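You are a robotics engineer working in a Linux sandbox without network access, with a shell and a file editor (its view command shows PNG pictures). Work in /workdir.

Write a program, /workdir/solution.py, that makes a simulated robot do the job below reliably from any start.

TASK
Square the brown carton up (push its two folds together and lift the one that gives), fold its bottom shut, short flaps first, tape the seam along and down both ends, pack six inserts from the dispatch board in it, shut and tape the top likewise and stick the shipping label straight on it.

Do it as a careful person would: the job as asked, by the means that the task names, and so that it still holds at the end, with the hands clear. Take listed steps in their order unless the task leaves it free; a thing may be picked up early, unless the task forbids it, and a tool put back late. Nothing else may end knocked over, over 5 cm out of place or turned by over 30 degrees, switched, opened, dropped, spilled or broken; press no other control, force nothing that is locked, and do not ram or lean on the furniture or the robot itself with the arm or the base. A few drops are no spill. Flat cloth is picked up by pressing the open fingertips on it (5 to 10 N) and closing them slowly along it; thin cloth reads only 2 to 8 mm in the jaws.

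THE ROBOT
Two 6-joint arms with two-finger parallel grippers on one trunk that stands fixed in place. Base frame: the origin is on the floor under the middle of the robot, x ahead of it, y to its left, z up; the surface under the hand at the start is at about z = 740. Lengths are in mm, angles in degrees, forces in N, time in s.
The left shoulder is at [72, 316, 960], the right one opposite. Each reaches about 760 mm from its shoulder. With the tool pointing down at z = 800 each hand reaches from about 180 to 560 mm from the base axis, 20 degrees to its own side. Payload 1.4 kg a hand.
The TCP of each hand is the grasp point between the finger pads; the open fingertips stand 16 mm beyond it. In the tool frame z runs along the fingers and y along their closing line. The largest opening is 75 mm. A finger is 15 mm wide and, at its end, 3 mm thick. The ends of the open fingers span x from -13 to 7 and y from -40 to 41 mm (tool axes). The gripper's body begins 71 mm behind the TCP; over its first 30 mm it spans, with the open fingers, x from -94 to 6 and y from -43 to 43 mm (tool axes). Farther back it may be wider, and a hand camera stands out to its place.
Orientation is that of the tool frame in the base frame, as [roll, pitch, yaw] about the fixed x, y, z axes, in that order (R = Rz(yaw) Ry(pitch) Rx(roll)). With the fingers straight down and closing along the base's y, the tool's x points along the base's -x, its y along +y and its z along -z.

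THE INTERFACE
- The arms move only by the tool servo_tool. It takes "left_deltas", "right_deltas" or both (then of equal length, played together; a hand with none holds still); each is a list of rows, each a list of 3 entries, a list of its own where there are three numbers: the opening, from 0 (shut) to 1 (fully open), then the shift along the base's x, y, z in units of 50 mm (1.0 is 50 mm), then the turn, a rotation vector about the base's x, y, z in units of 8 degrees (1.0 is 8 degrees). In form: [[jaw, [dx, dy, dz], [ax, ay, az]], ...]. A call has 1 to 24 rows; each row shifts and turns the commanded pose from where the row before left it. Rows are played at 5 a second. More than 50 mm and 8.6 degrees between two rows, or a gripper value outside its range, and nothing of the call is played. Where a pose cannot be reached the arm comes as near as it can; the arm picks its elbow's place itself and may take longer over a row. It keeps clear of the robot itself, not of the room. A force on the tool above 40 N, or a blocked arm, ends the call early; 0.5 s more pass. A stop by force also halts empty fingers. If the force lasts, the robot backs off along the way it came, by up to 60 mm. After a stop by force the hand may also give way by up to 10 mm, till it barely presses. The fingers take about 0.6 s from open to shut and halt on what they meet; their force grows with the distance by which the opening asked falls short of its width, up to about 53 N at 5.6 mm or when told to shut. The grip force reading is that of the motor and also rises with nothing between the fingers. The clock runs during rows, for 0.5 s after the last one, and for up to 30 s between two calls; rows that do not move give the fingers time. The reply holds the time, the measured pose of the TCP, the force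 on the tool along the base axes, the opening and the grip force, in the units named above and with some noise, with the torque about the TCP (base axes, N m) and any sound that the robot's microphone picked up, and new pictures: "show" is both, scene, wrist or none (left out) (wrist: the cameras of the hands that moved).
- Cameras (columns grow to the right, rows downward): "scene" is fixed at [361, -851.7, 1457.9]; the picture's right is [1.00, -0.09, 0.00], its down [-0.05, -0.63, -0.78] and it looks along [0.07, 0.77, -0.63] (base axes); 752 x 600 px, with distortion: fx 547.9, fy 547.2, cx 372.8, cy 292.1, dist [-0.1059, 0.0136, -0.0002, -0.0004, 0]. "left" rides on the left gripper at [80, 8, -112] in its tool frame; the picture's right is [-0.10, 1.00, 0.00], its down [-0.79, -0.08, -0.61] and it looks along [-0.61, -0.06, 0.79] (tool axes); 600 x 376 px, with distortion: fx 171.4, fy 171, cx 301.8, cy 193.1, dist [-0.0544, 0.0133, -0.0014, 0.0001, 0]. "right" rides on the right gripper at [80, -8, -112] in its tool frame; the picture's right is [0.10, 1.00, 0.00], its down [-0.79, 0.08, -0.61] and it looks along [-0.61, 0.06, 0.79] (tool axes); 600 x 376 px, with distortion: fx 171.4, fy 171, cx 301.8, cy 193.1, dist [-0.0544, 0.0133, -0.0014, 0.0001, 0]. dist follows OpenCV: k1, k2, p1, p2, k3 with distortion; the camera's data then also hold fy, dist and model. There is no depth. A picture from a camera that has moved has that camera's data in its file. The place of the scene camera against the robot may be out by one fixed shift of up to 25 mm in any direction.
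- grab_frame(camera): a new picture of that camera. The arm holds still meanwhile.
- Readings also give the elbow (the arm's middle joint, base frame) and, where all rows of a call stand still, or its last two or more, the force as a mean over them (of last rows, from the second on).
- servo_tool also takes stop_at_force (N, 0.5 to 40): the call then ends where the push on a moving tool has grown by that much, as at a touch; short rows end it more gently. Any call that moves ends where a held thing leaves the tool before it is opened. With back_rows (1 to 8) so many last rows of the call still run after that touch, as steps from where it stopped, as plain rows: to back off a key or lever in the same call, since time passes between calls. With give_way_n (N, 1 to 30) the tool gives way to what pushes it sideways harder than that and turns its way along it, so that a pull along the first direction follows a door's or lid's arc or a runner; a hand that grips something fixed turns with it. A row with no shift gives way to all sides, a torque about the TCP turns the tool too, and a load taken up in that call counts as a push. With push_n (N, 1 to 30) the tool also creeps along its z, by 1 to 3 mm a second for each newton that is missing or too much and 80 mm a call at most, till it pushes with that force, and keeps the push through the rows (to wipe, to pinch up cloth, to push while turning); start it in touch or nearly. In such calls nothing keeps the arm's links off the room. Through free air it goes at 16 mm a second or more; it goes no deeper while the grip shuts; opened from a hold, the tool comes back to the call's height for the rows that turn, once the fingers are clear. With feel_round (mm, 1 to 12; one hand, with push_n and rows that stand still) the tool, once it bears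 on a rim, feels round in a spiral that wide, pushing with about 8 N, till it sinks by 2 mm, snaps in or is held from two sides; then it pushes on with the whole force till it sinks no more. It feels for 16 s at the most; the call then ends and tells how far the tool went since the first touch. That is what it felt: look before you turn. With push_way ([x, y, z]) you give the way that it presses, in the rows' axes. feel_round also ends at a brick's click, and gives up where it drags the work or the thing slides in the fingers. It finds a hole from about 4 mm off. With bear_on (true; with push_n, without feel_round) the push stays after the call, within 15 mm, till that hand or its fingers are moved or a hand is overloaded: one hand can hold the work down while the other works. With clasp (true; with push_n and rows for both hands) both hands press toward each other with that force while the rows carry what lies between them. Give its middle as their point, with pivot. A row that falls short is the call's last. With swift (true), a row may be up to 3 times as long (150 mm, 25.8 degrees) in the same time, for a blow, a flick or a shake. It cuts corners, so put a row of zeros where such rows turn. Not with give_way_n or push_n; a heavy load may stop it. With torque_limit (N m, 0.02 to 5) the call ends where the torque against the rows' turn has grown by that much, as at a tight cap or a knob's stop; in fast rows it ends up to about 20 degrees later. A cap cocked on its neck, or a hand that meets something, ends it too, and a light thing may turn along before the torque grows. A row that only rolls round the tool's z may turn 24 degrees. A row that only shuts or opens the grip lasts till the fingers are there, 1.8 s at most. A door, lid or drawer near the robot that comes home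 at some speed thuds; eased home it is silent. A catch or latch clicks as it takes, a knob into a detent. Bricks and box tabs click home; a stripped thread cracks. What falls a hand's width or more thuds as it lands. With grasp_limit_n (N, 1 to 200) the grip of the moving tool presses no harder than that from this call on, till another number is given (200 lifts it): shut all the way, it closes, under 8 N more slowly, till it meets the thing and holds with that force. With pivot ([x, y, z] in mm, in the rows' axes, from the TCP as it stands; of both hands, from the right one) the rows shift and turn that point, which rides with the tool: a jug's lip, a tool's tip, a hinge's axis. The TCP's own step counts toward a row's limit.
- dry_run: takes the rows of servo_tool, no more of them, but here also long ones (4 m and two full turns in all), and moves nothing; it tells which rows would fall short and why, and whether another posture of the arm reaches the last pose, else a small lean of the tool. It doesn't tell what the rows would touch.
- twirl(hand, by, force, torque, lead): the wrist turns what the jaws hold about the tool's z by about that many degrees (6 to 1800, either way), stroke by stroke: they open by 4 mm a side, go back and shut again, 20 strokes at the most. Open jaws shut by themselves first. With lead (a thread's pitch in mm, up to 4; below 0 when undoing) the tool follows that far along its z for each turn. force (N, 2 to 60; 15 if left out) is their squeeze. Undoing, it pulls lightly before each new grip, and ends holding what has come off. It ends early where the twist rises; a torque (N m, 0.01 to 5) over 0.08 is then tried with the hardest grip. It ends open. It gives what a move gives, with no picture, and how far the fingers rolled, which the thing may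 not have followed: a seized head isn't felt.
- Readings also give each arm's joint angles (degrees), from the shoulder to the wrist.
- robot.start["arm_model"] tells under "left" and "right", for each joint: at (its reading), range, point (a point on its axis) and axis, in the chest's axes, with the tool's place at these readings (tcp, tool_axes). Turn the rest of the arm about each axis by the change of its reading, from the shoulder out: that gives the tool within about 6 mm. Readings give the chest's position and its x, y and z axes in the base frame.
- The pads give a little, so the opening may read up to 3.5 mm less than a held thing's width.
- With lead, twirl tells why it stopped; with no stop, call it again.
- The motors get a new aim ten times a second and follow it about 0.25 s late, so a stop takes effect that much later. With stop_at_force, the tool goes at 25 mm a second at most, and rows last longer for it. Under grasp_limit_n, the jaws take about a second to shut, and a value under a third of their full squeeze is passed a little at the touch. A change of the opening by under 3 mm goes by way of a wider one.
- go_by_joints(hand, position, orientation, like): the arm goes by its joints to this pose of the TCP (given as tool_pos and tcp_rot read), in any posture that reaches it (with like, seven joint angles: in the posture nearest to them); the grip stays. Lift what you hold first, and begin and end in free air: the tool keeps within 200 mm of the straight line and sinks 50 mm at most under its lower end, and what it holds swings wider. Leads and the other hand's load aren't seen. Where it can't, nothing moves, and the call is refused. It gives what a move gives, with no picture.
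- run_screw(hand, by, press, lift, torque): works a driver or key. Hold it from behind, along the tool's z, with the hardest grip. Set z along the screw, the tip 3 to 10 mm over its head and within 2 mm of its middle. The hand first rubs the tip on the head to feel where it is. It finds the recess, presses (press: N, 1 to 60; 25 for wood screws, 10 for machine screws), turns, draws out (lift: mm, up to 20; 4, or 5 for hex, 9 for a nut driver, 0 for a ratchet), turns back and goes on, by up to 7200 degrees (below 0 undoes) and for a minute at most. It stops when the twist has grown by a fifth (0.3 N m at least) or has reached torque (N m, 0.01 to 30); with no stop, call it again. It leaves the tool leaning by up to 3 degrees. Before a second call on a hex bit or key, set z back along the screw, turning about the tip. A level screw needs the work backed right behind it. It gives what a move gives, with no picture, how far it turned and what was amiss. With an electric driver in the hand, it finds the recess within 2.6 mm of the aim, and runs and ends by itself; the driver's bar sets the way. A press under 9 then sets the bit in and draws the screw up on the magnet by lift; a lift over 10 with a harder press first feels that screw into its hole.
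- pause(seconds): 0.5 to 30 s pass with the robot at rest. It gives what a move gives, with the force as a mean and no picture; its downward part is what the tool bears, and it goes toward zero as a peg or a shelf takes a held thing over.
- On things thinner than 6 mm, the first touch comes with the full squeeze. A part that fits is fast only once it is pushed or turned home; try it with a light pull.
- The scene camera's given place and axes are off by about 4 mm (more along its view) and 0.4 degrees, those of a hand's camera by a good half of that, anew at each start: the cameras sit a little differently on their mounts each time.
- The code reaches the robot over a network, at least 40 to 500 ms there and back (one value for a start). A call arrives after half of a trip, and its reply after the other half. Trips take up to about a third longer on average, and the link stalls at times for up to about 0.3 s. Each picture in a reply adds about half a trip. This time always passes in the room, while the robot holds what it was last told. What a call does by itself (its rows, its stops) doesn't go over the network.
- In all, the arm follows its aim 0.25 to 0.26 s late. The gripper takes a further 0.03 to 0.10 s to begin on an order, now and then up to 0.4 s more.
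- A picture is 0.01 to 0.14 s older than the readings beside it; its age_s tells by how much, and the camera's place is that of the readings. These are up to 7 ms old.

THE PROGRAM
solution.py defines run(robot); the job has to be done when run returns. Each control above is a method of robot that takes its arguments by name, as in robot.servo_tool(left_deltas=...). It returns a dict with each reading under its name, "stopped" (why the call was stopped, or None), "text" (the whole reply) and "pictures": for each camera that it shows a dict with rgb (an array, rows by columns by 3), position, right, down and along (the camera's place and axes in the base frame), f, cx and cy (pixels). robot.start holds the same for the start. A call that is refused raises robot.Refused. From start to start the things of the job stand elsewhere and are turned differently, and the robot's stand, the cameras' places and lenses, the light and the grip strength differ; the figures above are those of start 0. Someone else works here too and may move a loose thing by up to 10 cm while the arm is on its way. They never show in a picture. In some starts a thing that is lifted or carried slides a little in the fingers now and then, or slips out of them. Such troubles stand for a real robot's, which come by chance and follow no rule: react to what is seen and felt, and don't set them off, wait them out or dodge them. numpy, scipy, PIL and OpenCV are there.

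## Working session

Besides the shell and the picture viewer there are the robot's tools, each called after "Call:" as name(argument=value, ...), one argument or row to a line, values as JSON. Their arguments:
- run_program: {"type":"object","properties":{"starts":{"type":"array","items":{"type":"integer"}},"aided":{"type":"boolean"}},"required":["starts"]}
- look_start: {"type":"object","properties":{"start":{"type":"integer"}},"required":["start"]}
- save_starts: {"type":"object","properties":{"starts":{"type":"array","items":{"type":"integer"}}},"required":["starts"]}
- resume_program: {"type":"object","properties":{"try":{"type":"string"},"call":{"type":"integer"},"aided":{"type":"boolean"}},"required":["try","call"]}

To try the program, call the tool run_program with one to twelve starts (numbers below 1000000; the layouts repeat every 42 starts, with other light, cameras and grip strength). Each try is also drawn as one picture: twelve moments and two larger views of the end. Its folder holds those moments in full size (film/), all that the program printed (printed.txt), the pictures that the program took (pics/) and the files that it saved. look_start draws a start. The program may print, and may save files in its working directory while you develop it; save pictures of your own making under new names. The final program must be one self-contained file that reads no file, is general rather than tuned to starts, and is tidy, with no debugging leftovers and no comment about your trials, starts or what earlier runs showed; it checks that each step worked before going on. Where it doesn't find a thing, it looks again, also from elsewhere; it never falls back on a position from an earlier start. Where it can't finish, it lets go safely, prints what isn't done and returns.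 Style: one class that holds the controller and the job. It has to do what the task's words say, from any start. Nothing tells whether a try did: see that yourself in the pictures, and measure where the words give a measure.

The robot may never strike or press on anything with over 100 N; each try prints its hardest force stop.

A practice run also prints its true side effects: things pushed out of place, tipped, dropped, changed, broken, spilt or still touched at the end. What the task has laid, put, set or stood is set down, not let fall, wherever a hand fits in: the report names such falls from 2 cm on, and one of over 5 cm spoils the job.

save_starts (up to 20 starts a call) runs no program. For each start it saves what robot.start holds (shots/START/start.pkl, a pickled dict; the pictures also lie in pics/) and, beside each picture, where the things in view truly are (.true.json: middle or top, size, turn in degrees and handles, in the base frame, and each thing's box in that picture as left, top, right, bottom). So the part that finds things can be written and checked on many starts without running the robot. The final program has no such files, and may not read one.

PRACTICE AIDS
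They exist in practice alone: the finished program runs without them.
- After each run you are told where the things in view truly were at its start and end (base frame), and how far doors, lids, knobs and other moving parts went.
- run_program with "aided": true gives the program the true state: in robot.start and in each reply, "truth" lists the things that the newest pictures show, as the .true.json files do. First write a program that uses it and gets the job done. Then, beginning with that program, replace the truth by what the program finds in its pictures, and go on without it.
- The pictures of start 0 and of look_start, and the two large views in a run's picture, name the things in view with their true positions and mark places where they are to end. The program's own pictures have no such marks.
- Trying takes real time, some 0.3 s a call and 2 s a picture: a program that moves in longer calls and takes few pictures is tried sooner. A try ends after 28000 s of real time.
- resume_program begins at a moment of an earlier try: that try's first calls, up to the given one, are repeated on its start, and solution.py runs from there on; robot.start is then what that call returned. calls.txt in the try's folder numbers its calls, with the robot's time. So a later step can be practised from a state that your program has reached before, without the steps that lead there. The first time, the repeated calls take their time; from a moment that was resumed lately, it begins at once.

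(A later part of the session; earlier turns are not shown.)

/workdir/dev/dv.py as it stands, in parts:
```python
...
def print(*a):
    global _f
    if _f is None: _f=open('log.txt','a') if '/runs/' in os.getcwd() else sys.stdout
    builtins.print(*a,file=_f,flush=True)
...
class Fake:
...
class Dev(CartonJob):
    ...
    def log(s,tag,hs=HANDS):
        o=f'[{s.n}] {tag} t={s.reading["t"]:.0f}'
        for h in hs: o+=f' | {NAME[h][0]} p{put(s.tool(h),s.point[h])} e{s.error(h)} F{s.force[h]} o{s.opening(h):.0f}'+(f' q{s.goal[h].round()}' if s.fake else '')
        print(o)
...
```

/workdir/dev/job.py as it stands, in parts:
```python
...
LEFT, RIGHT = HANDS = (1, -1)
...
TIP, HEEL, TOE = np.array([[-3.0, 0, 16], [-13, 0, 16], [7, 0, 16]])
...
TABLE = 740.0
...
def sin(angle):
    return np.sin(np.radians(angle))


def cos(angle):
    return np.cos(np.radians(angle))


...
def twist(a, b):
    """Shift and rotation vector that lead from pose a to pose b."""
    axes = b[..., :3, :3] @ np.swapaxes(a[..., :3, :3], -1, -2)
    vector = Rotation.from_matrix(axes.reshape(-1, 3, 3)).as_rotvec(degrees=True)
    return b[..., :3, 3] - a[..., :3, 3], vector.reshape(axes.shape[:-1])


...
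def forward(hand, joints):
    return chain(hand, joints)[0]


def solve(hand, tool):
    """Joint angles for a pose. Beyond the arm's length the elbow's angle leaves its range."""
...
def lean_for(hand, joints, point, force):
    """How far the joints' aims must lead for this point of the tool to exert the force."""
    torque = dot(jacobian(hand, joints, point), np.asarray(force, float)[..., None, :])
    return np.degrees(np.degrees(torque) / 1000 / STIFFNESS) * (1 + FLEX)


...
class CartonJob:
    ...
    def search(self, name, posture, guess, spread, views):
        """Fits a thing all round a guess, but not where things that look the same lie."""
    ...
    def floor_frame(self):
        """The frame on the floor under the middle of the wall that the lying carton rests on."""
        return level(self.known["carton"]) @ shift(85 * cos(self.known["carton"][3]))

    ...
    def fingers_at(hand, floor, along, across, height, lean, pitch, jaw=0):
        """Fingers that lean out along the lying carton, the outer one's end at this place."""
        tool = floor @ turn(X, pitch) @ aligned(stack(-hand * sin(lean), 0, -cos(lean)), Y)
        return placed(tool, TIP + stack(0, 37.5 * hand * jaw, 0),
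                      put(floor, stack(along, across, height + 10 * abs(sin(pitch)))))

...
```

```bash
cd /workdir; bash dev/sm 065 170 9
```

```text
# 065_start101: 4 done; t=0 140 409 450 651 1300  real 3145
 found label [ 518.5 -532.9 -95. ] 0.53
 [309] ! ['stopped in row 24 (right hand): the arm was blocked; the commanded pose is now the measured one']
FAIL tape the bottom tape:1926>tape:1613>tack:1565>travel:588>follow:437 the arm was stopped: stopped in row 24 (right hand): the arm was blocked; the commanded pose is n
 rips [0. 0. 0.]
FAIL tape the bottom tape:1926>tape:1624 the tape does not stick all along the seam
 rips [2. 3. 0.]
FAIL tape the bottom tape:1926>tape:1624 the tape does not stick all along the seam
FAIL tape the bottom tape:1926>tape:1607>hold_flap:1532>choose:630 there is no reach or room to hold the flap
Not done: tape the bottom, turn it over, pack the inserts, fold its top shut, tape the top, put the tape gun back, take the label, stick it on, confirm the label
# 065_start106: 1 done; t=0 123 981  real 2009
 found label [ 492.4 -382.9 -91.5] 0.67
 [84] ! ['stopped in row 8 (right hand): the arm was blocked (hand on something outside); the commanded pose is now the measured one']
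 [119] ! ['stopped in row 9 (right hand): the arm was blocked (hand on something outside); the commanded pose is now the measured one']
 [120] ! ['stopped in row 4 (right hand): the arm was blocked (hand on something outside); the commanded pose is now the measured one']
 [121] ! ['stopped in row 4 (right hand): the arm was blocked (hand on something outside); the commanded pose is now the measured one']
FAIL square the carton up square_up:1174>lift_fold:1113>press:1098>move:1976>move:461 the arm was stopped: stopped in row 4 (right hand): the arm was blocked (hand on som
 [138] ! ['stopped in row 9 (right hand): the arm was blocked (hand on something outside); the commanded pose is now the measured one']
 [139] ! ['stopped in row 4 (right hand): the arm was blocked (hand on something outside); the commanded pose is now the measured one']
 [140] ! ['stopped in row 4 (right hand): the arm was blocked (hand on something outside); the commanded pose is now the measured one']
# 065_start122: 7 done; t=0 616 779 826 986 1277 1347 1706 1999  real 3824
FAIL find the things on the bench find_things:1818>survey:1955>survey:929>find:925 the table edge is not to be seen
 found label [ 377.9 -581.4 -85.3] 0.49
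 rips [1. 9. 0.]
 rips [2. 9. 2.]
 rips [ 2. 18. 2.]
 [786] ! ['stopped in row 2 (right hand): the force on the tool passed its limit at 40 N (the readings are from after the stop); the commanded pose is now the measured on
 [787] ! ['stopped in row 2 (right hand): the force on the tool passed its limit at 42 N (the readings are from after the stop); the commanded pose is now the measured on
 [788] ! ['stopped in row 2 (right hand): the force on the tool passed its limit at 43 N (the readings are from after the stop); the commanded pose is now the measured on
FAIL fold its top shut fold_shut:1365>fold_short_flaps:1249>track:482>move:1976>move:461 the arm was stopped: stopped in row 2 (right hand): the force on the tool passed 
# 065_start85: 13 done; t=0 125 298 337 482 696 763 1099 1300 1618 1659 1719 1785  real 3978
 found label [ 541.8 -463.5 -85.5] 0.57
 rips [3. 8. 1.]
 rips [3. 8. 3.]
 [745] ! ['heard: rip', 'stopped in row 2 (right hand): the arm was blocked; the commanded pose is now the measured one']
 [746] ! ['stopped in row 3 (right hand): the arm was blocked; the commanded pose is now the measured one']
 [747] ! ['stopped in row 3 (right hand): the arm was blocked; the commanded pose is now the measured one']
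FAIL tape the top tape:1926>tape:1613>tack:1569>roll:1911>roll:1551 the arm was stopped: stopped in row 3 (right hand): the arm was blocked; the commanded pose is now the
 rips [0. 2. 0.]
 rips [ 3. 10. 0.]
# 065_start86: 4 done; t=0 119 294 332 573 1023  real 2688
 found label [ 449.1 -575.1 -90.1] 0.54
 rips [2. 3. 1.]
 rips [2. 4. 3.]
FAIL tape the bottom tape:1926>tape:1624 the tape does not stick all along the seam
 [568] ! ["right hand out of reach, approached as far as the arm can: row 2 (row 2: the arm would meet the robot's body; short by 4.0 mm and 0.0 degrees)", 'heard: rip']
FAIL tape the bottom tape:1926>tape:1619>strip:1582>roll:1911>roll:1551 the arm fell short of its way
 [573] ! ["right hand out of reach, approached as far as the arm can: row 1 (row 1: the arm would meet the robot's body; short by 34.0 mm and 4.0 degrees)", 'the right fo
FAIL tape the bottom tape:1926>tape:1607>hold_flap:1532>choose:630 there is no reach or room to hold the flap
Not done: tape the bottom, turn it over, pack the inserts, fold its top shut, tape the top, put the tape gun back, take the label, stick it on, confirm the label
# 065_start87: 3 done; t=0 125 389 426 1159  real 2466
 found label [ 474.7 -438.6 -91.9] 0.66
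 [308] ! ['stopped in row 3 (right hand): the arm was blocked (hand on something outside); the commanded pose is now the measured one']
FAIL fold its bottom shut fold_shut:1375>bring:1354>drag:1270>approach:597>settle:476 the arm was stopped: stopped in row 3 (right hand): the arm was blocked (hand on som
FAIL fold its bottom shut fold_shut:1375>bring:1355>look_at_carton:998>look:1970>look:993 the carton is not to be seen
FAIL fold its bottom shut fold_shut:1360>look_at_carton:998>look:1970>look:993 the carton is not to be seen
Not done: fold its bottom shut, tape the bottom, turn it over, pack the inserts, fold its top shut, tape the top, put the tape gun back, take the label, stick it on, conf
# 065_start88: 3 done; t=0 127 307 349 880  real 1978
 found label [ 591.3 -429.6 -87.9] 0.62
 [268] ! ['stopped in row 3 (right hand): the arm was blocked (hand on something outside); the commanded pose is now the measured one']
FAIL fold its bottom shut fold_shut:1375>bring:1354>drag:1270>approach:597>settle:476 the arm was stopped: stopped in row 3 (right hand): the arm was blocked (hand on som
FAIL fold its bottom shut fold_shut:1364>bring:1355>look_at_carton:998>look:1970>look:993 the carton is not to be seen
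FAIL fold its bottom shut fold_shut:1360>look_at_carton:998>look:1970>look:993 the carton is not to be seen
Not done: fold its bottom shut, tape the bottom, turn it over, pack the inserts, fold its top shut, tape the top, put the tape gun back, take the label, stick it on, conf
# 065_start89: 1 done; t=0 119 480  real 1134
 found label [ 497. -387.9 -78.8] 0.63
 [86] ! ['stopped in row 9 (right hand): the arm was blocked (hand on something outside); the commanded pose is now the measured one']
 [87] ! ['stopped in row 4 (right hand): the arm was blocked (hand on something outside); the commanded pose is now the measured one']
 [88] ! ['stopped in row 4 (right hand): the arm was blocked (hand on something outside); the commanded pose is now the measured one']
FAIL square the carton up square_up:1174>lift_fold:1113>press:1098>move:1976>move:461 the arm was stopped: stopped in row 4 (right hand): the arm was blocked (hand on som
 [106] ! ['stopped in row 9 (right hand): the arm was blocked; the commanded pose is now the measured one']
 [107] ! ['stopped in row 4 (right hand): the arm was blocked; the commanded pose is now the measured one']
 [108] ! ['stopped in row 4 (right hand): the arm was blocked; the commanded pose is now the measured one']
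FAIL square the carton up square_up:1174>lift_fold:1113>press:1098>move:1976>move:461 the arm was stopped: stopped in row 4 (right hand): the arm was blocked; the command
# 065_start91: 4 done; t=0 130 309 346 502 1081  real 2639
 found label [ 499.1 -466. -93.9] 0.58
 rips [2. 0. 0.]
 [326] ! ['stopped in row 5 (right hand): the arm was blocked; the commanded pose is now the measured one']
 [327] ! ['heard: rip', 'stopped in row 3 (right hand): the arm was blocked; the commanded pose is now the measured one']
 [328] ! ['stopped in row 3 (right hand): the arm was blocked; the commanded pose is now the measured one']
FAIL tape the bottom tape:1926>tape:1613>tack:1569>roll:1911>roll:1551 the arm was stopped: stopped in row 3 (right hand): the arm was blocked; the commanded pose is now 
 rips [3. 1. 0.]
FAIL tape the bottom tape:1926>tape:1624 the tape does not stick all along the seam
FAIL tape the bottom tape:1926>tape:1607>hold_flap:1537>look:1970>look:993 the carton is not to be seen
# 065_start92: 4 done; t=0 124 266 302 475 780  real 2059
 found label [ 574.8 -493.3 -75. ] 0.6
 rips [3. 3. 0.]
 [408] ! ['heard: thud']
 [409] ! ['stopped in row 2 (right hand): the held thing left the tool; the commanded pose is now the measured one']
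FAIL tape the bottom tape:1926>tape:1619>strip:1582>roll:1911>roll:1551 the arm was stopped: stopped in row 2 (right hand): the held thing left the tool; the commanded po
FAIL tape the bottom tape:1926>tape:1605>shift_gun:1484>take_gun:1432>choose:630 there is no reach or room to take the tape gun
Not done: tape the bottom, turn it over, pack the inserts, fold its top shut, tape the top, put the tape gun back, take the label, stick it on, confirm the label
FAIL put the tape gun back put_gun_back:1825>shift_gun:1484>take_gun:1432>choose:630 there is no reach or room to take the tape gun
# 065_start94: 1 done; t=0 120 459  real 1087
 found label [ 590.9 -381.6 -89.8] 0.67
 [87] ! ['stopped in row 9 (right hand): the arm was blocked (hand on something outside); the commanded pose is now the measured one']
 [88] ! ['stopped in row 4 (right hand): the arm was blocked (hand on something outside); the commanded pose is now the measured one']
 [89] ! ['stopped in row 4 (right hand): the arm was blocked (hand on something outside); the commanded pose is now the measured one']
FAIL square the carton up square_up:1174>lift_fold:1113>press:1098>move:1976>move:461 the arm was stopped: stopped in row 4 (right hand): the arm was blocked (hand on som
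 [107] ! ['stopped in row 9 (right hand): the arm was blocked (hand on something outside); the commanded pose is now the measured one']
 [108] ! ['stopped in row 4 (right hand): the arm was blocked (hand on something outside); the commanded pose is now the measured one']
 [109] ! ['stopped in row 4 (right hand): the arm was blocked (hand on something outside); the commanded pose is now the measured one']
FAIL square the carton up square_up:1174>lift_fold:1113>press:1098>move:1976>move:461 the arm was stopped: stopped in row 4 (right hand): the arm was blocked (hand on som
# 065_start96: 4 done; t=0 128 316 357 535 1003  real 2562
 found label [ 448.7 -531. -89.6] 0.61
 rips [2. 3. 2.]
 rips [2. 4. 2.]
 rips [2. 5. 2.]
 rips [2. 6. 2.]
 rips [2. 7. 2.]
FAIL tape the bottom tape:1926>tape:1624 the tape does not stick all along the seam
 [490] ! ['heard: thud']
 [491] ! ['stopped in row 1 (right hand): the held thing left the tool; the commanded pose is now the measured one']
```

```bash
cd /workdir; for s in 96 86; do sed -n '/checkpoint s04/,$p' runs/065_start$s/log.txt | sed 's/  */ /g; s/\[ /[/g; s/ \]/]/g; s/\. / /g; s/\.\]/]/g' | cut -c1-175 | head -60; echo; done
```

```text
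== checkpoint s04 call 244 t 535.2 real 1246
 choose take the tape gun [20 0] 1.04
 look gun [406.8 -392.5 2.7] 0.48
 look gun [303.9 -453.8 -91.4] 0.58
 choose take the tape gun [10 180] 1.03
 look gun [306 -455.1 -90.3] 0.44
 in hand [2.5 0.2 0] 0.45 [2.5 0 0.2]
 choose hold the flap [60 42 12] 0.97
 look carton [446.2 -38.3 153.2 87.5 47.9 92.3 58.4 92.2 0 0 0 0] 0.47
[276] want[-82 586 0] read[-81 585 -1] true[-207 538 -77] a11 F[0 0 0] o22 [443.5 -40.6 876 -209] bB=53 fB=48
 glance carton [447.1 -39.9 153.5 87.4 49 92.3 90 92.2 0 0 0 0] 0.47
 red ..........#................ [1 1 1 1 1 3 3 3 3 3 19 23 28 26 28 31 26 27 25 3 2 3 3 3 3 3 3 2]
 in hand [-0.4 -1 -1.3] 0.47 [-1.2 0 3.5]
 [286] ! ['heard: rip']
 [289] ! ['heard: rip']
 [290] ! ['heard: rip']
 [291] ! ['heard: rip']
 [292] ! ['heard: rip']
 [294] ! ['heard: snap']
 in hand [0.2 -0.9 -0.6] 0.47 [-0.2 0 1.3]
 red .......#############....... [2 6 8 8 7 8 2 0 0 1 0 0 0 0 0 0 0 0 0 4 10 9 9 9 8 9 10 9]
 in hand [-0.2 -0 -0.2] 0.44 [-0.4 -0 0.8]
 [305] ! ['heard: rip']
 [307] ! ['heard: rip']
 in hand [0.3 0.5 1.3] 0.4 [1.2 0 -4.1]
 [314] ! ['heard: rip']
 [316] ! ['heard: rip']
 [322] ! ['heard: rip']
 [326] ! ['heard: rip']
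 in hand [1.2 -0.5 0.7] 0.32 [1.6 -0 -2.9]
 [331] ! ['heard: rip']
 [333] ! ['heard: rip']
 [336] ! ['heard: rip']
 in hand [0.4 -2 -1.2] 0.33 [-0.3 0 2]
 rips [2 3 2]
 red .................#######... [6 6 8 6 2 1 2 1 1 1 1 1 1 1 2 1 1 4 0 0 0 0 0 0 1 0 1 0]
 glance carton [450.5 -38.7 152.1 87.2 90 90 90 90 0 0 0 0] 0.1
 red ................########... [5 5 8 6 2 1 2 1 1 1 1 1 0 1 2 1 1 4 0 0 0 0 0 0 1 0 1 0]
 red ................########... [6 6 8 6 2 1 2 2 1 1 1 1 1 1 2 1 1 5 0 0 0 0 0 0 1 0 0 0]
 [345] ! ['heard: snap']
 in hand [-0.4 -0.5 1.6] 0.43 [0.5 -0 -6.1]
 [362] ! ['heard: rip']
 in hand [1.2 -0.3 0.8] 0.36 [1.6 0 -3.2]
 [369] ! ['heard: rip']
 in hand [-0.4 -1 -0.5] 0.35 [-0.7 0 0.8]
 rips [2 4 2]
 red .................#######... [5 6 7 6 2 1 2 1 1 1 1 1 0 2 2 1 1 5 0 0 0 0 0 1 1 1 1 0]
 glance carton [450.7 -38.2 151.9 87 90 90 90 90 0 0 0 0] 0.1
 red ................########... [5 5 7 5 2 1 2 1 1 1 1 1 0 1 2 1 1 6 0 0 0 0 0 1 1 1 1 0]
 red .................#######... [5 5 7 6 2 1 2 2 1 1 1 1 0 2 2 1 1 6 0 0 0 0 0 0 1 1 1 0]
 [378] ! ['heard: snap']
 in hand [-0.2 -0.6 -1] 0.4 [-0.7 0 3.1]
 [395] ! ['heard: rip']
 [398] ! ['heard: rip']
 in hand [1.2 -1.6 -0.2] 0.33 [1.1 0 -0.9]
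 [402] ! ['heard: rip']
 in hand [-1.1 0.7 0.1] 0.33 [-1 -0 0.3]
 rips [2 5 2]
 red .................#######... [5 6 7 5 2 1 2 2 1 1 1 1 1 1 2 1 1 6 0 0 0 0 0 0 1 1 1 1]
 glance carton [450.3 -38 151.8 86.8 90 90 90 90 0 0 0 0] 0.1

== checkpoint s04 call 290 t 573.3 real 1360
 choose take the tape gun [20 0] 1.05
 look gun [409.8 -434.3 2.5] 0.55
 look gun [313.1 -496.4 -103.3] 0.68
 choose take the tape gun [10 180] 1.04
 look gun [314 -498.2 -103.3] 0.62
 in hand [1.6 -0.6 0] 0.63 [1.6 0 -0.6]
 choose hold the flap [60 42 12] 1.02
 look carton [433.1 -95.4 148.3 89.1 47.8 89.5 49.4 86.6 0 0 0 0] 0.53
[319] want[-108 556 1] read[-105 557 1] true[-242 533 -81] a12 F[0 0 0] o22 [431.1 -92.1 876 -212.5] bB=53 fB=46
 glance carton [432.6 -94.3 148.3 89.5 47.3 89.5 90 88 0 0 0 0] 0.47
 red ..................#........ [1 1 1 1 2 3 2 2 2 2 20 22 25 27 24 26 27 30 16 2 2 2 3 3 3 3 3 2]
 in hand [-0 -0.1 -0.1] 0.52 [-0.1 0 0.4]
 [329] ! ['heard: rip']
 [332] ! ['heard: rip']
 [333] ! ['heard: rip']
 [334] ! ['heard: rip']
 [337] ! ['heard: snap']
 in hand [0.4 -1.4 -1] 0.49 [-0.2 0 1.9]
 red ......#############........ [11 8 9 9 6 12 0 0 0 0 0 0 0 0 0 0 0 0 0 9 7 8 9 11 12 14 14 12]
 in hand [-0.1 -0.4 -0.4] 0.51 [-0.3 0 1]
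 [347] ! ['heard: rip']
 [349] ! ['heard: rip']
 in hand [0.3 0.4 1] 0.47 [0.9 0 -3.1]
 [356] ! ['heard: rip']
 [358] ! ['heard: rip']
 [365] ! ['heard: snap, rip']
 [369] ! ['heard: rip']
 in hand [0.8 -1.9 2.6] 0.35 [2.1 0 -11]
 [373] ! ['heard: rip']
 [378] ! ['heard: rip']
 in hand [-1 -1.6 -1.3] 0.38 [-1.6 0 2.7]
 rips [2 3 1]
 glance carton [429.3 -94.7 149.2 88.7 90 90 90 90 0 0 0 0] 0.07
 red ....................####... [2 1 1 1 2 1 2 1 2 1 1 1 1 2 1 1 2 1 2 1 2 0 0 1 1 1 1 1]
 red ....................####... [2 1 1 1 2 1 2 1 2 1 1 1 1 2 1 1 2 1 2 1 2 0 0 0 1 1 1 0]
 [386] ! ['heard: snap']
 in hand [-0.2 1.3 0.4] 0.49 [-0.1 0 0]
 [404] ! ['heard: rip']
 [406] ! ['heard: snap, rip']
 in hand [3.7 -0.8 1] 0.36 [4.1 0 -4.2]
 [411] ! ['heard: rip']
 [414] ! ['heard: rip']
 [416] ! ['heard: rip']
 in hand [-0.6 -2 -1.8] 0.39 [-1.3 0 4.3]
 rips [2 4 3]
 red .....................###... [2 1 1 1 2 1 2 1 1 1 2 1 1 2 1 1 2 1 2 1 3 0 1 1 1 1 1 1]
 glance carton [429.1 -94.4 150.9 90 90 90 90 90 0 0 0 0] 0.06
 red .....................###... [2 1 1 1 2 1 2 1 2 1 1 1 1 2 1 1 2 1 2 1 3 0 0 0 1 1 1 0]
 red .....................###... [2 1 1 1 2 1 2 1 2 1 1 1 1 2 1 1 2 1 2 1 3 0 1 1 1 1 1 0]
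 [425] ! ['heard: snap']
 in hand [-0.8 -0.6 -1.3] 0.48 [-1.4 0 3.9]
 [444] ! ['heard: rip']
 in hand [1.3 -0.8 2] 0.4 [2.2 0 -7.9]
 [449] ! ['heard: rip']
 in hand [-0.3 0.6 -0.3] 0.4 [-0.4 0 1.7]
 rips [2 4 3]
 red .....................###... [2 1 1 1 2 1 2 1 2 1 2 1 1 2 1 1 2 1 2 1 5 2 1 1 1 0 0 0]
 glance carton [433.6 -97.1 149.8 89.5 90 90 90 90 0 0 0 0] 0.05
 red .....................###... [2 1 1 1 2 1 2 1 2 1 1 1 1 2 1 1 2 1 2 1 4 2 1 1 1 1 0 0]
```

```bash
cd /workdir; ls runs/065_start96/pics | tr '\n' ' ' | cut -c1-2500; echo; grep -n "grab_frame" runs/065_start96/calls.txt | awk -F: '$1>270 && $1<350' | cut -c1-100; cat dev/mont.py
```

```text
000_left.json 000_left.png 000_right.json 000_right.png 000_scene.json 000_scene.png 006_left.json 006_left.png 008_left.json 008_left.png 011_left.json 011_left.png 013_left.json 013_left.png 016_left.json 016_left.png 019_left.json 019_left.png 024_left.json 024_left.png 026_left.json 026_left.png 029_left.json 029_left.png 031_left.json 031_left.png 034_left.json 034_left.png 036_left.json 036_left.png 042_right.json 042_right.png 045_right.json 045_right.png 047_right.json 047_right.png 050_right.json 050_right.png 053_right.json 053_right.png 057_right.json 057_right.png 059_right.json 059_right.png 064_right.json 064_right.png 067_right.json 067_right.png 069_right.json 069_right.png 072_right.json 072_right.png 074_right.json 074_right.png 079_left.json 079_left.png 081_right.json 081_right.png 096_left.json 096_left.png 098_right.json 098_right.png 119_left.json 119_left.png 121_right.json 121_right.png 139_left.json 139_left.png 141_right.json 141_right.png 154_left.json 154_left.png 156_right.json 156_right.png 159_left.json 159_left.png 161_right.json 161_right.png 173_left.json 173_left.png 176_right.json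 176_right.png 178_left.json 178_left.png 180_right.json 180_right.png 197_left.json 197_left.png 199_right.json 199_right.png 220_left.json 220_left.png 222_right.json 222_right.png 241_left.json 241_left.png 243_right.json 243_right.png 260_left.json 260_left.png 263_right.json 263_right.png 266_left.json 266_left.png 284_left.json 284_left.png 286_right.json 286_right.png 289_right.json 289_right.png 308_right.json 308_right.png 312_right.json 312_right.png 316_right.json 316_right.png 320_left.json 320_left.png 323_left.json 323_left.png 324_left.json 324_left.png 330_right.json 330_right.png 343_right.json 343_right.png 344_left.json 344_left.png 349_right.json 349_right.png 358_right.json 358_right.png 376_right.json 376_right.png 387_right.json 387_right.png 388_left.json 388_left.png 389_left.json 389_left.png 390_left.json 390_left.png 391_left.json 391_left.png 399_right.json 399_right.png 416_right.json 416_right.png 421_right.json 421_right.png 422_left.json 422_left.png 423_left.json 423_left.png 424_left.json 424_left.png 425_left.json 425_left.png 433_right.json 433_right.png 450_right.json 450_right.png 455_right.json 455_right.png 456_left.json 456_left.png 458_left.json 458_left.png 459_left.json 459_left.png 460_left.json 460_left.png 466_right.json 466_right.png 483_right.json 483_right.png 489_right.json 489_right.png 490_l

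272:272 597.7 s grab_frame
276:276 604.2 s grab_frame
278:278 608.5 s grab_frame
279:279 609.2 s grab_frame
285:285 621.3 s grab_frame
297:297 641.4 s grab_frame
298:298 641.8 s grab_frame
303:303 648.7 s grab_frame
312:312 659.4 s grab_frame
329:329 681.1 s grab_frame
340:340 695.7 s grab_frame
341:341 696.2 s grab_frame
342:342 696.5 s grab_frame
343:343 697.3 s grab_frame
344:344 697.6 s grab_frame
import sys
from PIL import Image, ImageDraw
def mont(files,cols=2,scale=1.0,out='/tmp/m.png',crop=None):
    ims=[Image.open(f).convert('RGB') for f in files]
    if crop: ims=[i.crop(crop) for i in ims]
    ims=[i.resize((int(i.width*scale),int(i.height*scale)),Image.LANCZOS) for i in ims]
    w=max(i.width for i in ims); h=max(i.height for i in ims)
    W=Image.new('RGB',(w*cols,h*((len(ims)+cols-1)//cols)))
    for k,(i,f) in enumerate(zip(ims,files)):
        ImageDraw.Draw(i).text((4,4),f.split('/')[-1],fill=(255,255,0)); W.paste(i,((k%cols)*w,(k//cols)*h))
    W.save(out)
if __name__=='__main__':
    a=sys.argv[1:]; crop=None
    if ',' in a[2]: crop=tuple(map(int,a.pop(2).split(',')))
    mont(a[2:],int(a[0]),float(a[1]),crop=crop)
```

```bash
cd /workdir; p=runs/065_start96/pics; python3 dev/mont.py 2 1.0 $p/324_left.png $p/344_left.png $p/388_left.png $p/376_right.png
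```

```text
(no output)
```

View /tmp/m.png

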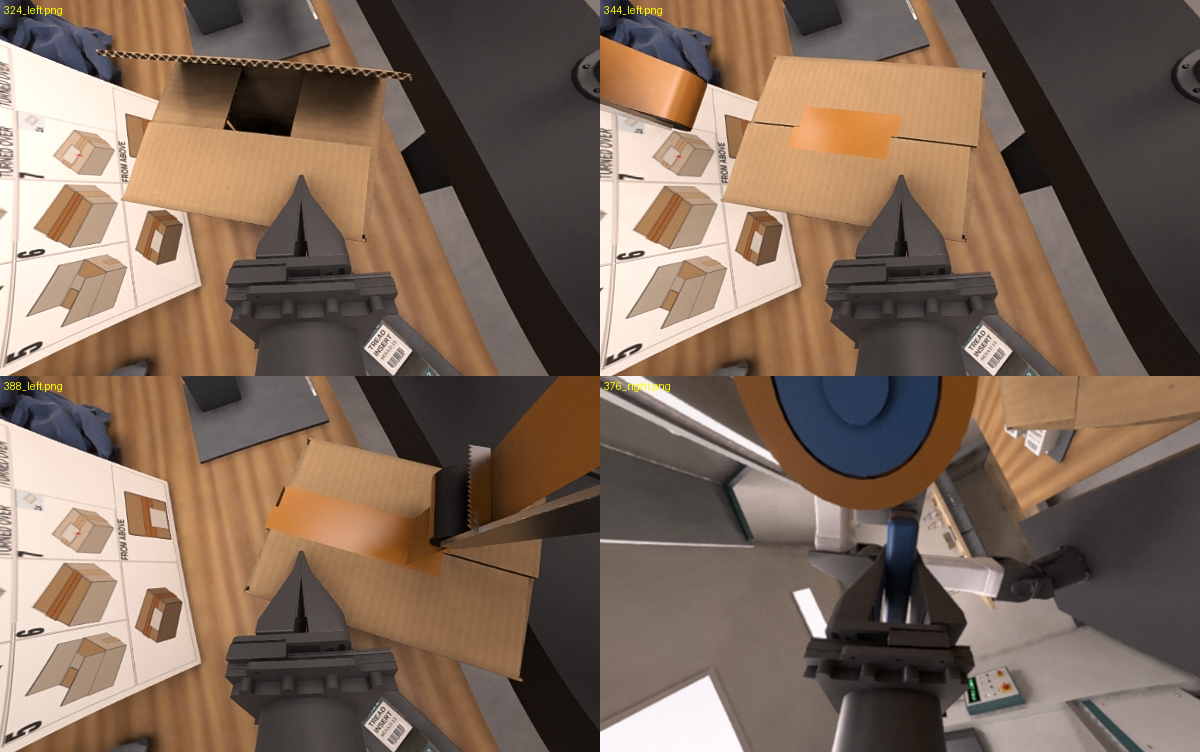

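```bash
cd /workdir; diff dev/src_060/60_tape.py dev/src/60_tape.py; diff dev/src_060/20_arm.py dev/src/20_arm.py | head -120; grep -H "rips" runs/060_*/log.txt runs/065_*/log.txt | sed 's/log.txt: */ /' | awk '{a[$1]=a[$1]" "$3$4$5} END{for(k in a)print k,a[k]}' | sort
```

```text
16a17
>         aside = np.interp(self.known["taping board"][1], (-345, -305), (0, 25))
19c20
<             y = y + 6 * (yaw - 155)
---
>             y = y + 6 * (yaw - 155) + aside
23,24c24,25
<             room = np.min([box_distance(balls, part) - GUN_BALLS[:, 3] for name in ("robot", "leaflet")
<                            for part in self.things[name]], (0, 2, 3))
---
>             room = np.min([box_distance(balls, self.things[name][0]) - GUN_BALLS[:, 3] + spare
>                            for name, spare in (("robot", 25), ("leaflet", 0))], (0, 2, 3))
29c30
<         return np.array([x, y + 6 * (yaw - 155), yaw])
---
>         return np.array([x, y + 6 * (yaw - 155) + aside, yaw])
14c14
<         self.held = {}  # the frame of a held thing in the tool's
---
>         self.held, self.taken = {}, {}  # the frame of a held thing in the tool's, and its name
16,17c16,18
<         self.things = {"table": [box(pose(), (150, -1000, 600), (1200, 1000, TABLE))],
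<                        "robot": [box(pose(), (-100, -400, 800), (130, 400, 915))]}
---
>         self.things = {"table": [box(pose(), (150, -1000, 600), (1200, 1000, TABLE))]}
>         self.keep_off(0)
>         self.failures = 0  # how often the present step has gone wrong
19a21
>         self.rivals = []  # other postures and values that the last move may have left the carton in
21a24
>         self.insert_hold = self.label_hold = None  # the chosen ways to hold these
72,75c75,81
<     def send(self, aims, jaws):
<         """Plays rows of motor angles and jaw openings, split as the robot needs them."""
<         rows = {h: [] for h in aims}
<         for i in range(len(next(iter(aims.values())))):
---
>     def send(self, aims, jaws, again=0):
>         """Plays rows of motor angles and jaw openings, split as the robot needs them.
> 
>         Hands that are meant to press may take up their work again so many times after a stop.
>         """
>         rows, sources, count = {h: [] for h in aims}, [], len(next(iter(aims.values())))
>         for i in range(count):
79a86
>             sources += parts * [i]
84c91
<         for first in range(0, len(rows[hand]), 24):
---
>         for first in range(0, len(sources), 24):
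85a93,98
>             row = re.search(r"row (\d+).*(blocked|limit)", self.reading["stopped"] or "")
>             if row and again:
>                 rest = range(sources[min(first + int(row[1]), len(sources)) - 1], count)
>                 aims = {h: [aims[h][i] if h in aims else solve(h, self.command[h]) for i in rest] for h in HANDS}
>                 self.command = {h: self.read_pose(h) for h in HANDS}
>                 return self.send(aims, {h: [self.jaw[h]] * len(rest) for h in HANDS}, again - 1)
90a104
>                 self.keep_off(self.caution + 10)
114c128
<         self.send(aims, openings)
---
>         self.send(aims, openings, 2 * any(np.any(force) for force in (forces or {}).values()))
172a187,191
>     def keep_off(self, caution):
>         """Sets how much extra room the arms leave to the trunk and to each other."""
>         self.caution = caution
>         self.things["robot"] = [box(pose(), (-100, -400, 812), (168 + caution, 400, 895 + caution))]
> 
201c220
<         return (np.sqrt(np.maximum(squares, 0)) - ra[:, None] - rb).min((-1, -2))
---
>         return (np.sqrt(np.maximum(squares, 0)) - ra[:, None] - rb).min((-1, -2)) - self.caution / 2
286,288c305,309
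<     @staticmethod
<     def best(rating, *choices):
<         """The best rating among the combinations of the choices, and its combination. First choices are liked."""
---
>     def best(self, rating, *choices):
>         """The best rating among the combinations of the choices, and its combination.
> 
>         First choices are liked. After a failure, chance has a say.
>         """
292c313,314
<         best = np.argmax(ratings - 0.15 * (abs(options - options[0]) / (np.ptp(options, axis=0) + 1e-9)).sum(1))
---
>         unusual = (abs(options - options[0]) / (np.ptp(options, axis=0) + 1e-9)).sum(1)
>         best = np.argmax(ratings - 0.15 * unusual + 0.1 * min(self.failures, 2) * self.random.random(len(options)))
runs/060_start42/  [2.8.2.]
runs/060_start43/  [2.7.2.] [2.7.0.] [2.7.2.]
runs/060_start45/  [2.7.2.]
runs/060_start48/  [2.8.2.] [2.9.1.] [2.9.3.]
runs/060_start49/  [2.9.2.]
runs/060_start50/  [2.7.2.] [2.8.2.]
runs/065_start101/  [0.0.0.] [2.3.0.]
runs/065_start122/  [1.9.0.] [2.9.2.] [2.18.
runs/065_start85/  [3.8.1.] [3.8.3.] [0.2.0.] [3.10. [3.10.
runs/065_start86/  [2.3.1.] [2.4.3.] [2.4.3.] [2.4.3.] [2.4.3.]
runs/065_start91/  [2.0.0.] [3.1.0.] [3.1.0.] [3.1.0.] [3.1.0.] [3.1.0.]
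runs/065_start92/  [3.3.0.] [3.3.0.]
runs/065_start96/  [2.3.2.] [2.4.2.] [2.5.2.] [2.6.2.] [2.7.2.]
```

```bash
cd /workdir; grep -H -E "choose hold the flap|choose tape the" runs/060_*/log.txt runs/065_*/log.txt | sed 's/log.txt: */ /; s/  */ /g' | uniq | cut -c1-100 | awk '{k=$1; $1=""; sub("choose ",""); sub("the carton",""); sub("the flap",""); a[k]=a[k]$0} END{for(k in a)print k,a[k]}' | sort | cut -c1-220
```

```text
runs/060_start42/  tape  [430. -30. 155.] 1.04 hold  [60. 46. 12.] 0.56 tape  [430. -30. 155.] 1.04 hold  [60. 42. 12.] 0.88
runs/060_start43/  tape  [430. -30. 155.] 1.03 hold  [60. 46. 12.] 0.74 tape  [430. -30. 155.] 1.03 hold  [60. 46. 12.] 1.0 tape  [490. -30. 155.] 1.03 hold  [60. 46. 25.] 1.01 tape  [490. -30. 155.] 1.03 hold  [60. 46. 
runs/060_start45/  tape  [430. -30. 155.] 1.04 hold  [60. 42. 12.] 0.75 tape  [430. -30. 155.] 1.04 hold  [60. 46. 12.] 0.98
runs/060_start48/  tape  [430. -30. 155.] 1.04 hold  [60. 46. 12.] 0.86 tape  [430. -30. 155.] 1.04 hold  [60. 46. 12.] 1.02 tape  [490. -30. 155.] 1.03 hold  [60. 46. 12.] 1.02 tape  [490. -30. 155.] 1.03 hold  [35. 46.
runs/060_start49/  tape  [430. -30. 155.] 1.03 hold  [35. 46. 12.] 1.02 tape  [430. -30. 155.] 1.03 hold  [35. 46. 12.] 0.83
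runs/060_start50/  tape  [430. -30. 155.] 1.04 hold  [60. 46. 12.] 1.02 tape  [430. -30. 155.] 1.04 hold  [35. 46. 12.] 1.0
runs/065_start101/  tape  [430. -30. 155.] 1.04 hold  [60. 46. 12.] 1.02 tape  [430. -30. 155.] 1.04 hold  [60. 46. 12.] 1.02 hold  [10. 46. 12.] 1.02 hold  [10. 46. 12.] 0.88 hold  [35. 46. 12.] 0.9 hold  [35. 46. 0.] -
runs/065_start122/  tape  [415. -30. 145.] 1.04 hold  [60. 42. 12.] 0.97 tape  [415. -30. 145.] 1.04 hold  [60. 46. 12.] 1.02
runs/065_start85/  tape  [430. -30. 155.] 1.03 hold  [60. 46. 12.] 1.02 tape  [430. -30. 155.] 1.03 hold  [60. 46. 12.] 1.02 tape  [490. -30. 155.] 1.03 hold  [60. 46. 12.] 1.02 tape  [490. -30. 155.] 1.03 hold  [60. 46.
runs/065_start86/  tape  [430. -30. 145.] 1.03 hold  [60. 46. 25.] 0.87 tape  [430. -30. 145.] 1.03 hold  [60. 42. 12.] 1.02 hold  [35. 46. 12.] 1.02 hold  [35. 42. 12.] 0.16 hold  [35. 42. 12.] 0.28 hold  [10. 42. 12.] 
runs/065_start87/  tape  [430. -30. 155.] 1.04 hold  [60. 42. 12.] 0.72 tape  [430. -30. 155.] 1.04 tape  [445. -30. 155.] 1.04
runs/065_start88/  tape  [460. -30. 155.] 1.03 hold  [60. 42. 12.] 0.96 hold  [60. 42. 12.] 0.76 tape  [460. -30. 155.] 1.03
runs/065_start91/  tape  [430. -30. 155.] 1.03 hold  [60. 46. 12.] 1.0 tape  [430. -30. 155.] 1.03 hold  [60. 46. 12.] 1.02 hold  [10. 46. 12.] 0.88 hold  [35. 46. 12.] 1.03 hold  [ 35. 46. -12.] 0.87
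runs/065_start92/  tape  [430. -30. 155.] 1.04 hold  [60. 46. 12.] 1.02 tape  [430. -30. 155.] 1.04 hold  [35. 42. 12.] 0.99
runs/065_start96/  tape  [430. -30. 155.] 1.04 hold  [60. 46. 12.] 0.66 tape  [430. -30. 155.] 1.04 hold  [60. 42. 12.] 0.97 hold  [35. 46. 12.] 0.37 hold  [-15. 46. 12.] 0.48
```

```bash
cd /workdir; f(){ sed -n "/checkpoint $2/,\$p" runs/065_start$1/log.txt | sed 's/  */ /g; s/\[ /[/g; s/ \]/]/g; s/\. / /g; s/\.\]/]/g; s/the commanded pose is now the measured one//' | grep -Ev '^ *(File|self\.|~|\^|super|raise|return)' | cut -c1-${4:-165} | head -$3; echo; }; f 89 s01 22; f 94 s01 14; f 106 s01 30; grep "found" runs/065_start{89,94,106}/log.txt | grep -E "gun|taping|label" | sed 's/  */ /g'
```

```text
== checkpoint s01 call 56 t 119.3 real 316
 look carton [487 40.9 95.4 2.2 0 0 0 0 0 0 0 0] 0.56
 true [488.3 42.1 747 5.4] bW=178 lW=2 tilt 0
 shove [487 40.9 95.4] [402.4 57 90] 4.9928701011956464 19.242454464601675
 choose slide the carton [115 25 85] 1.06
 choose slide the carton [115 10 85] 1.05
 look carton [409.6 55 90.3 2.2 0 0 0 0 0 0 0 0] 0.45
 true [412.7 56.7 747 0.3] bW=178 lW=2 tilt 0
 choose stop the fold [14 0 26 -10] 1.04
 choose lift the fold [14 0 -15 -10] 1.04
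 span 422 421
 [86] ! ['stopped in row 9 (right hand): the arm was blocked (hand on something outside); ']
 [87] ! ['stopped in row 4 (right hand): the arm was blocked (hand on something outside); ']
 [88] ! ['stopped in row 4 (right hand): the arm was blocked (hand on something outside); ']
FAIL square the carton up square_up:1174>lift_fold:1113>press:1098>move:1976>move:461 the arm was stopped: stopped in row 4 (right hand): the arm was blocked (hand o
[88] at t=204 | l p[406.7 261.5 740.8] e[0 0 0] F[0 0 0] o0 | r p[400.4 -150.7 750.2] e[0 0 0] F[0 0 0] o0
 true None bW=178 lW=2 tilt False
Trying to square the carton up: the arm was stopped: stopped in row 4 (right hand): the arm was blocked (hand on something outside); .
 look carton [409.7 55.3 90.2 2.7 0 0 0 0 0 0 0 0] 0.55
 true [411.7 55.7 747 0.3] bW=178 lW=2 tilt 0
 choose stop the fold [14 0 26 -10] 1.04
 choose lift the fold [14 0 -15 -10] 1.04

== checkpoint s01 call 56 t 120.4 real 315
 look carton [519.5 65.8 67.4 2.2 0 0 0 0 0 0 0 0] 0.46
 true None bW=178 rW=2 tilt False
 shove [519.5 65.8 67.4] [462.8 65.4 89.9] 1.7886791898275192 33.93765159199177
 choose slide the carton [115 25 85] 1.04
 choose slide the carton [115 25 85] 1.06
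 look carton [469 71.9 88.7 2.2 0 0 0 0 0 0 0 0] 0.41
 true [470 76.6 747 88] bW=178 lW=2 rW=2 tilt False
 choose stop the fold [14 15 26 -20] 1.04
 choose lift the fold [14 0 -15 -30] 1.05
 span 417 416
 [87] ! ['stopped in row 9 (right hand): the arm was blocked (hand on something outside); ']
 [88] ! ['stopped in row 4 (right hand): the arm was blocked (hand on something outside); ']
 [89] ! ['stopped in row 4 (right hand): the arm was blocked (hand on something outside); ']

== checkpoint s01 call 56 t 123.3 real 382
 look carton [428.8 54.6 94.6 2.2 0 0 0 0 0 0 0 0] 0.52
 true [429 59.3 747 94.5] bW=178 lW=2 rW=2 tilt 0
 shove [428.8 54.6 94.6] [441.7 56.7 90] 10.451364022032408 21.95072180903597
 choose slide the carton [115 25 85] 1.05
 choose slide the carton [115 10 85] 1.06
 look carton [440.4 58.2 89.5 2.2 0 0 0 0 0 0 0 0] 0.37
 true [444.5 60.5 747 -0.9] bW=178 lW=2 tilt 0
 choose stop the fold [14 0 26 -10] 0.94
 choose lift the fold [9 0 -15 -20] 0.7
 span 412 411
 [84] ! ['stopped in row 8 (right hand): the arm was blocked (hand on something outside); ']
 span 412 315
 look carton [452.9 25.6 89.5 3.2 0 0 0 0 0 0 0 0] 0.47
 true [452.9 28.8 747 -0.2] bW=178 lW=2 tilt 0
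 shove [452.9 25.6 89.5] [435.6 60.7 90] -3.0310446654920895 25.9237889683902
 choose slide the carton [115 25 85] 1.05
 choose slide the carton [115 10 85] 1.06
 look carton [447.4 54.2 90.8 3.2 0 0 0 0 0 0 0 0] 0.42
 true [449 56.9 747 0.1] bW=178 lW=2 tilt 0
 choose stop the fold [14 0 26 -10] 1.04
 choose lift the fold [9 0 -15 -20] 0.5
 span 411 410
 [119] ! ['stopped in row 9 (right hand): the arm was blocked (hand on something outside); ']
 [120] ! ['stopped in row 4 (right hand): the arm was blocked (hand on something outside); ']
 [121] ! ['stopped in row 4 (right hand): the arm was blocked (hand on something outside); ']
FAIL square the carton up square_up:1174>lift_fold:1113>press:1098>move:1976>move:461 the arm was stopped: stopped in row 4 (right hand): the arm was blocked (hand o
[121] at t=278 | l p[440.7 261.7 739.8] e[0 0 0] F[0 0 0] o0 | r p[455.3 -143.5 766.2] e[0 0 0] F[0 0 0] o0
 true [450.6 60.9 758 0.5] bW=174 lW=6 tilt 2
Trying to square the carton up: the arm was stopped: stopped in row 4 (right hand): the arm was blocked (hand on something outside); .

runs/065_start89/log.txt: found taping board [ 437.6 -327. -79.3] 0.5
runs/065_start89/log.txt: found gun [ 430.1 -256.7 12.5] 0.57
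runs/065_start89/log.txt: found label [ 497. -387.9 -78.8] 0.63
runs/065_start94/log.txt: found taping board [ 549.8 -311. -89.8] 0.47
runs/065_start94/log.txt: found gun [ 550.6 -242.9 1.8] 0.53
runs/065_start94/log.txt: found label [ 590.9 -381.6 -89.8] 0.67
runs/065_start106/log.txt: found taping board [ 450.2 -311.2 -91.6] 0.47
runs/065_start106/log.txt: found gun [ 455.6 -242.7 0.3] 0.5
runs/065_start106/log.txt: found label [ 492.4 -382.9 -91.5] 0.67
```

```bash
cd /workdir; ls runs/065_start{89,94,106,87,88,122}/fail* | xargs -n1 | head -30 | tr '\n' ' '; python3 dev/mont.py 3 1.3 200,150,520,420 $(ls runs/065_start89/fail* | head -1) $(ls runs/065_start94/fail* | head -1) $(ls runs/065_start106/fail* | head -1) $(ls runs/065_start87/fail* | head -1) $(ls runs/065_start88/fail* | head -1) $(ls runs/065_start122/fail* | sed -n 2p)
```

```text
(no output)
```

View /tmp/m.png

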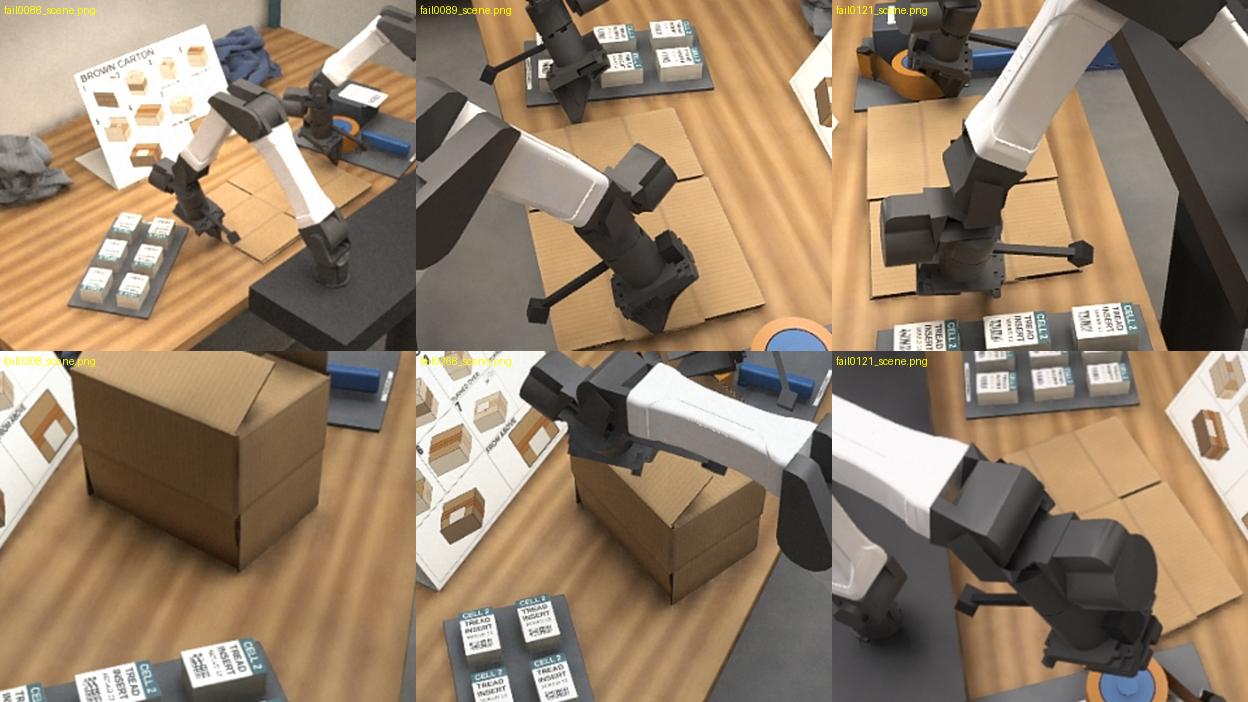

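```bash
cd /workdir; cat > /tmp/t2.py <<'E'
import sys,glob; sys.path.insert(0,'/workdir/dev')
from dv import *
c=Dev(Fake(0))
def arr(l): return np.array(re.search(r'\[(.*?)\]',l)[1].split(),float)
for d in sorted(glob.glob('runs/065_*')):
    L=open(d+'/log.txt').read().split('checkpoint s02')[0].split('\n'); att=0
    for i,l in enumerate(L):
        if 'look carton' in l or 'look wide carton' in l: k=arr(l)
        if 'choose lift the fold' in l:
            c.known['carton']=k; out,across,lean,pitch=arr(l); fl=c.floor_frame(); sk=8
            T=c.fingers_at(RIGHT,fl,-123-170*cos(sk),across,TABLE-6+170*sin(sk),lean,pitch); q=solve(RIGHT,T)
            F=21*fl[:3,0]+0.6*Z; ln=lean_for(RIGHT,q,TIP,F); T2=forward(RIGHT,q+ln); dd,rr=twist(T,T2)
            txt=' '.join(x for x in L[i+1:i+7]).split('look')[0]
            sp=re.findall(r'span (\d+) (\d+)',txt)
            print(d[9:],k[:4],arr(l),'q',q.round(),'lean',ln,'d',round(np.linalg.norm(dd)),'r',round(np.linalg.norm(rr)),[int(a)-int(b) for a,b in sp],re.findall(r'row (\d+) \((\w)[^)]*\): the (\w+)',txt)[:1]); att+=1
            if att>2: break
E
python3 /tmp/t2.py | sed 's/  */ /g; s/\[ /[/g; s/ \]/]/g; s/\. / /g; s/\.\]/]/g'
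```

```text
start101 [452.9 -99.5 87.3 2.2] [9 0 -15 0] q [5 48 87 47 105 8] lean [6.3 -0.6 -0.9 -4.3 -23.3 5.3] d 117 r 24 [3, 9] []
start101 [456.2 -100.2 87.4 4.1] [9 0 -15 0] q [5 48 86 48 105 8] lean [6.4 -0.6 -0.9 -4.2 -23.3 5.3] d 118 r 24 [2, 7] []
start101 [454.7 -101.2 88 3.8] [9 -15 -15 0] q [5 51 80 50 105 7] lean [6.7 -0.5 -0.8 -3.7 -23.3 5.3] d 121 r 24 [2, 27] []
start106 [440.4 58.2 89.5 2.2] [9 0 -15 -20] q [29 41 99 31 113 30] lean [6.2 -1.7 -3.2 -16.2 -20.8 5.3] d 153 r 32 [1, 97] [('8', 'r', 'arm')]
start106 [447.4 54.2 90.8 3.2] [9 0 -15 -20] q [28 42 97 30 112 28] lean [6.5 -1.6 -2.9 -15 -21.3 5.3] d 151 r 31 [1] [('9', 'r', 'arm')]
start106 [449.8 55 90.8 3.1] [9 -15 -15 -20] q [27 44 92 32 112 27] lean [6.8 -1.5 -2.8 -14.5 -21.5 5.3] d 152 r 31 [0] [('9', 'r', 'arm')]
start122 [401.1 -143.5 90 2.2] [9 30 -15 -20] q [-1 20 136 4 105 -1] lean [5.1 -0.1 -0 0.1 -23.3 5.3] d 98 r 25 [1, 28] []
start85 [427.6 -26.4 89 2.2] [9 15 -15 0] q [16 44 94 47 104 18] lean [5.8 -1.1 -1.9 -9.4 -22.7 5.3] d 121 r 26 [1, 19] []
start86 [410.1 -147.2 90.3 2.2] [9 30 -15 -10] q [-1 28 122 20 105 -1] lean [5.3 -0.1 0.1 0.8 -23.3 5.3] d 100 r 24 [2, 30] []
start87 [428.6 -7.3 88.2 2.2] [9 0 -15 0] q [18 48 87 51 104 21] lean [5.9 -1.2 -2.1 -10.8 -22.4 5.3] d 127 r 27 [1, 3] []
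start87 [429.4 -8.2 88.3 2.5] [9 0 -15 0] q [18 48 86 51 104 20] lean [6 -1.2 -2.1 -10.7 -22.4 5.3] d 127 r 27 [1, 5] []
start87 [428.5 -6.7 88.4 2.7] [9 0 -15 0] q [18 48 87 51 104 20] lean [6 -1.2 -2.1 -10.8 -22.4 5.3] d 127 r 27 [2, 4] []
start88 [456.6 5.7 88.5 2.2] [9 30 -15 0] q [20 49 85 52 104 22] lean [5.9 -1.3 -2.2 -11.6 -22.2 5.3] d 129 r 27 [1, 28] []
start89 [409.6 55 90.3 2.2] [14 0 -15 -10] q [29 43 95 41 108 29] lean [5.8 -1.6 -3 -15.5 -21 5.3] d 144 r 30 [1] [('9', 'r', 'arm')]
start89 [409.7 55.3 90.2 2.7] [14 0 -15 -10] q [29 43 95 41 108 29] lean [5.8 -1.6 -3 -15.6 -21 5.3] d 144 r 30 [1] [('9', 'r', 'arm')]
start89 [407.9 59.5 89.5 3] [14 15 -15 -10] q [30 40 99 40 108 32] lean [5.5 -1.7 -3.3 -16.9 -20.5 5.3] d 146 r 31 [1] [('9', 'r', 'arm')]
start91 [403.2 -14.4 91 2.2] [9 -15 -15 0] q [18 47 89 49 104 17] lean [6 -1 -1.8 -9 -22.8 5.3] d 123 r 26 [1, 27] []
start92 [418.4 -35 87.1 2.2] [14 0 -15 0] q [15 44 94 46 104 18] lean [5.7 -1.1 -1.9 -9.7 -22.6 5.3] d 121 r 26 [1, 28] []
start94 [469 71.9 88.7 2.2] [14 0 -15 -30] q [31 40 101 21 119 32] lean [6.6 -1.8 -3.5 -17.2 -20.4 5.3] d 164 r 34 [1] [('9', 'r', 'arm')]
start94 [470.8 73.4 88.3 2.6] [14 0 -15 -30] q [31 41 101 21 119 33] lean [6.6 -1.9 -3.5 -17.4 -20.3 5.3] d 165 r 34 [1] [('9', 'r', 'arm')]
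start94 [473.7 77.6 89 2.4] [14 0 -15 -30] q [31 42 99 22 119 32] lean [6.7 -1.8 -3.4 -17.1 -20.4 5.3] d 165 r 34 [0] [('9', 'r', 'arm')]
start96 [393.3 -97 90.2 2.2] [9 15 -15 -10] q [8 28 121 23 106 8] lean [5.3 -0.5 -0.9 -4.2 -23.3 5.3] d 105 r 25 [1, 3] []
start96 [400.7 -103.3 88.7 1.9] [9 15 -15 -10] q [6 29 120 23 106 8] lean [5.3 -0.6 -1 -4.4 -23.3 5.3] d 106 r 25 [0, 28] []
```

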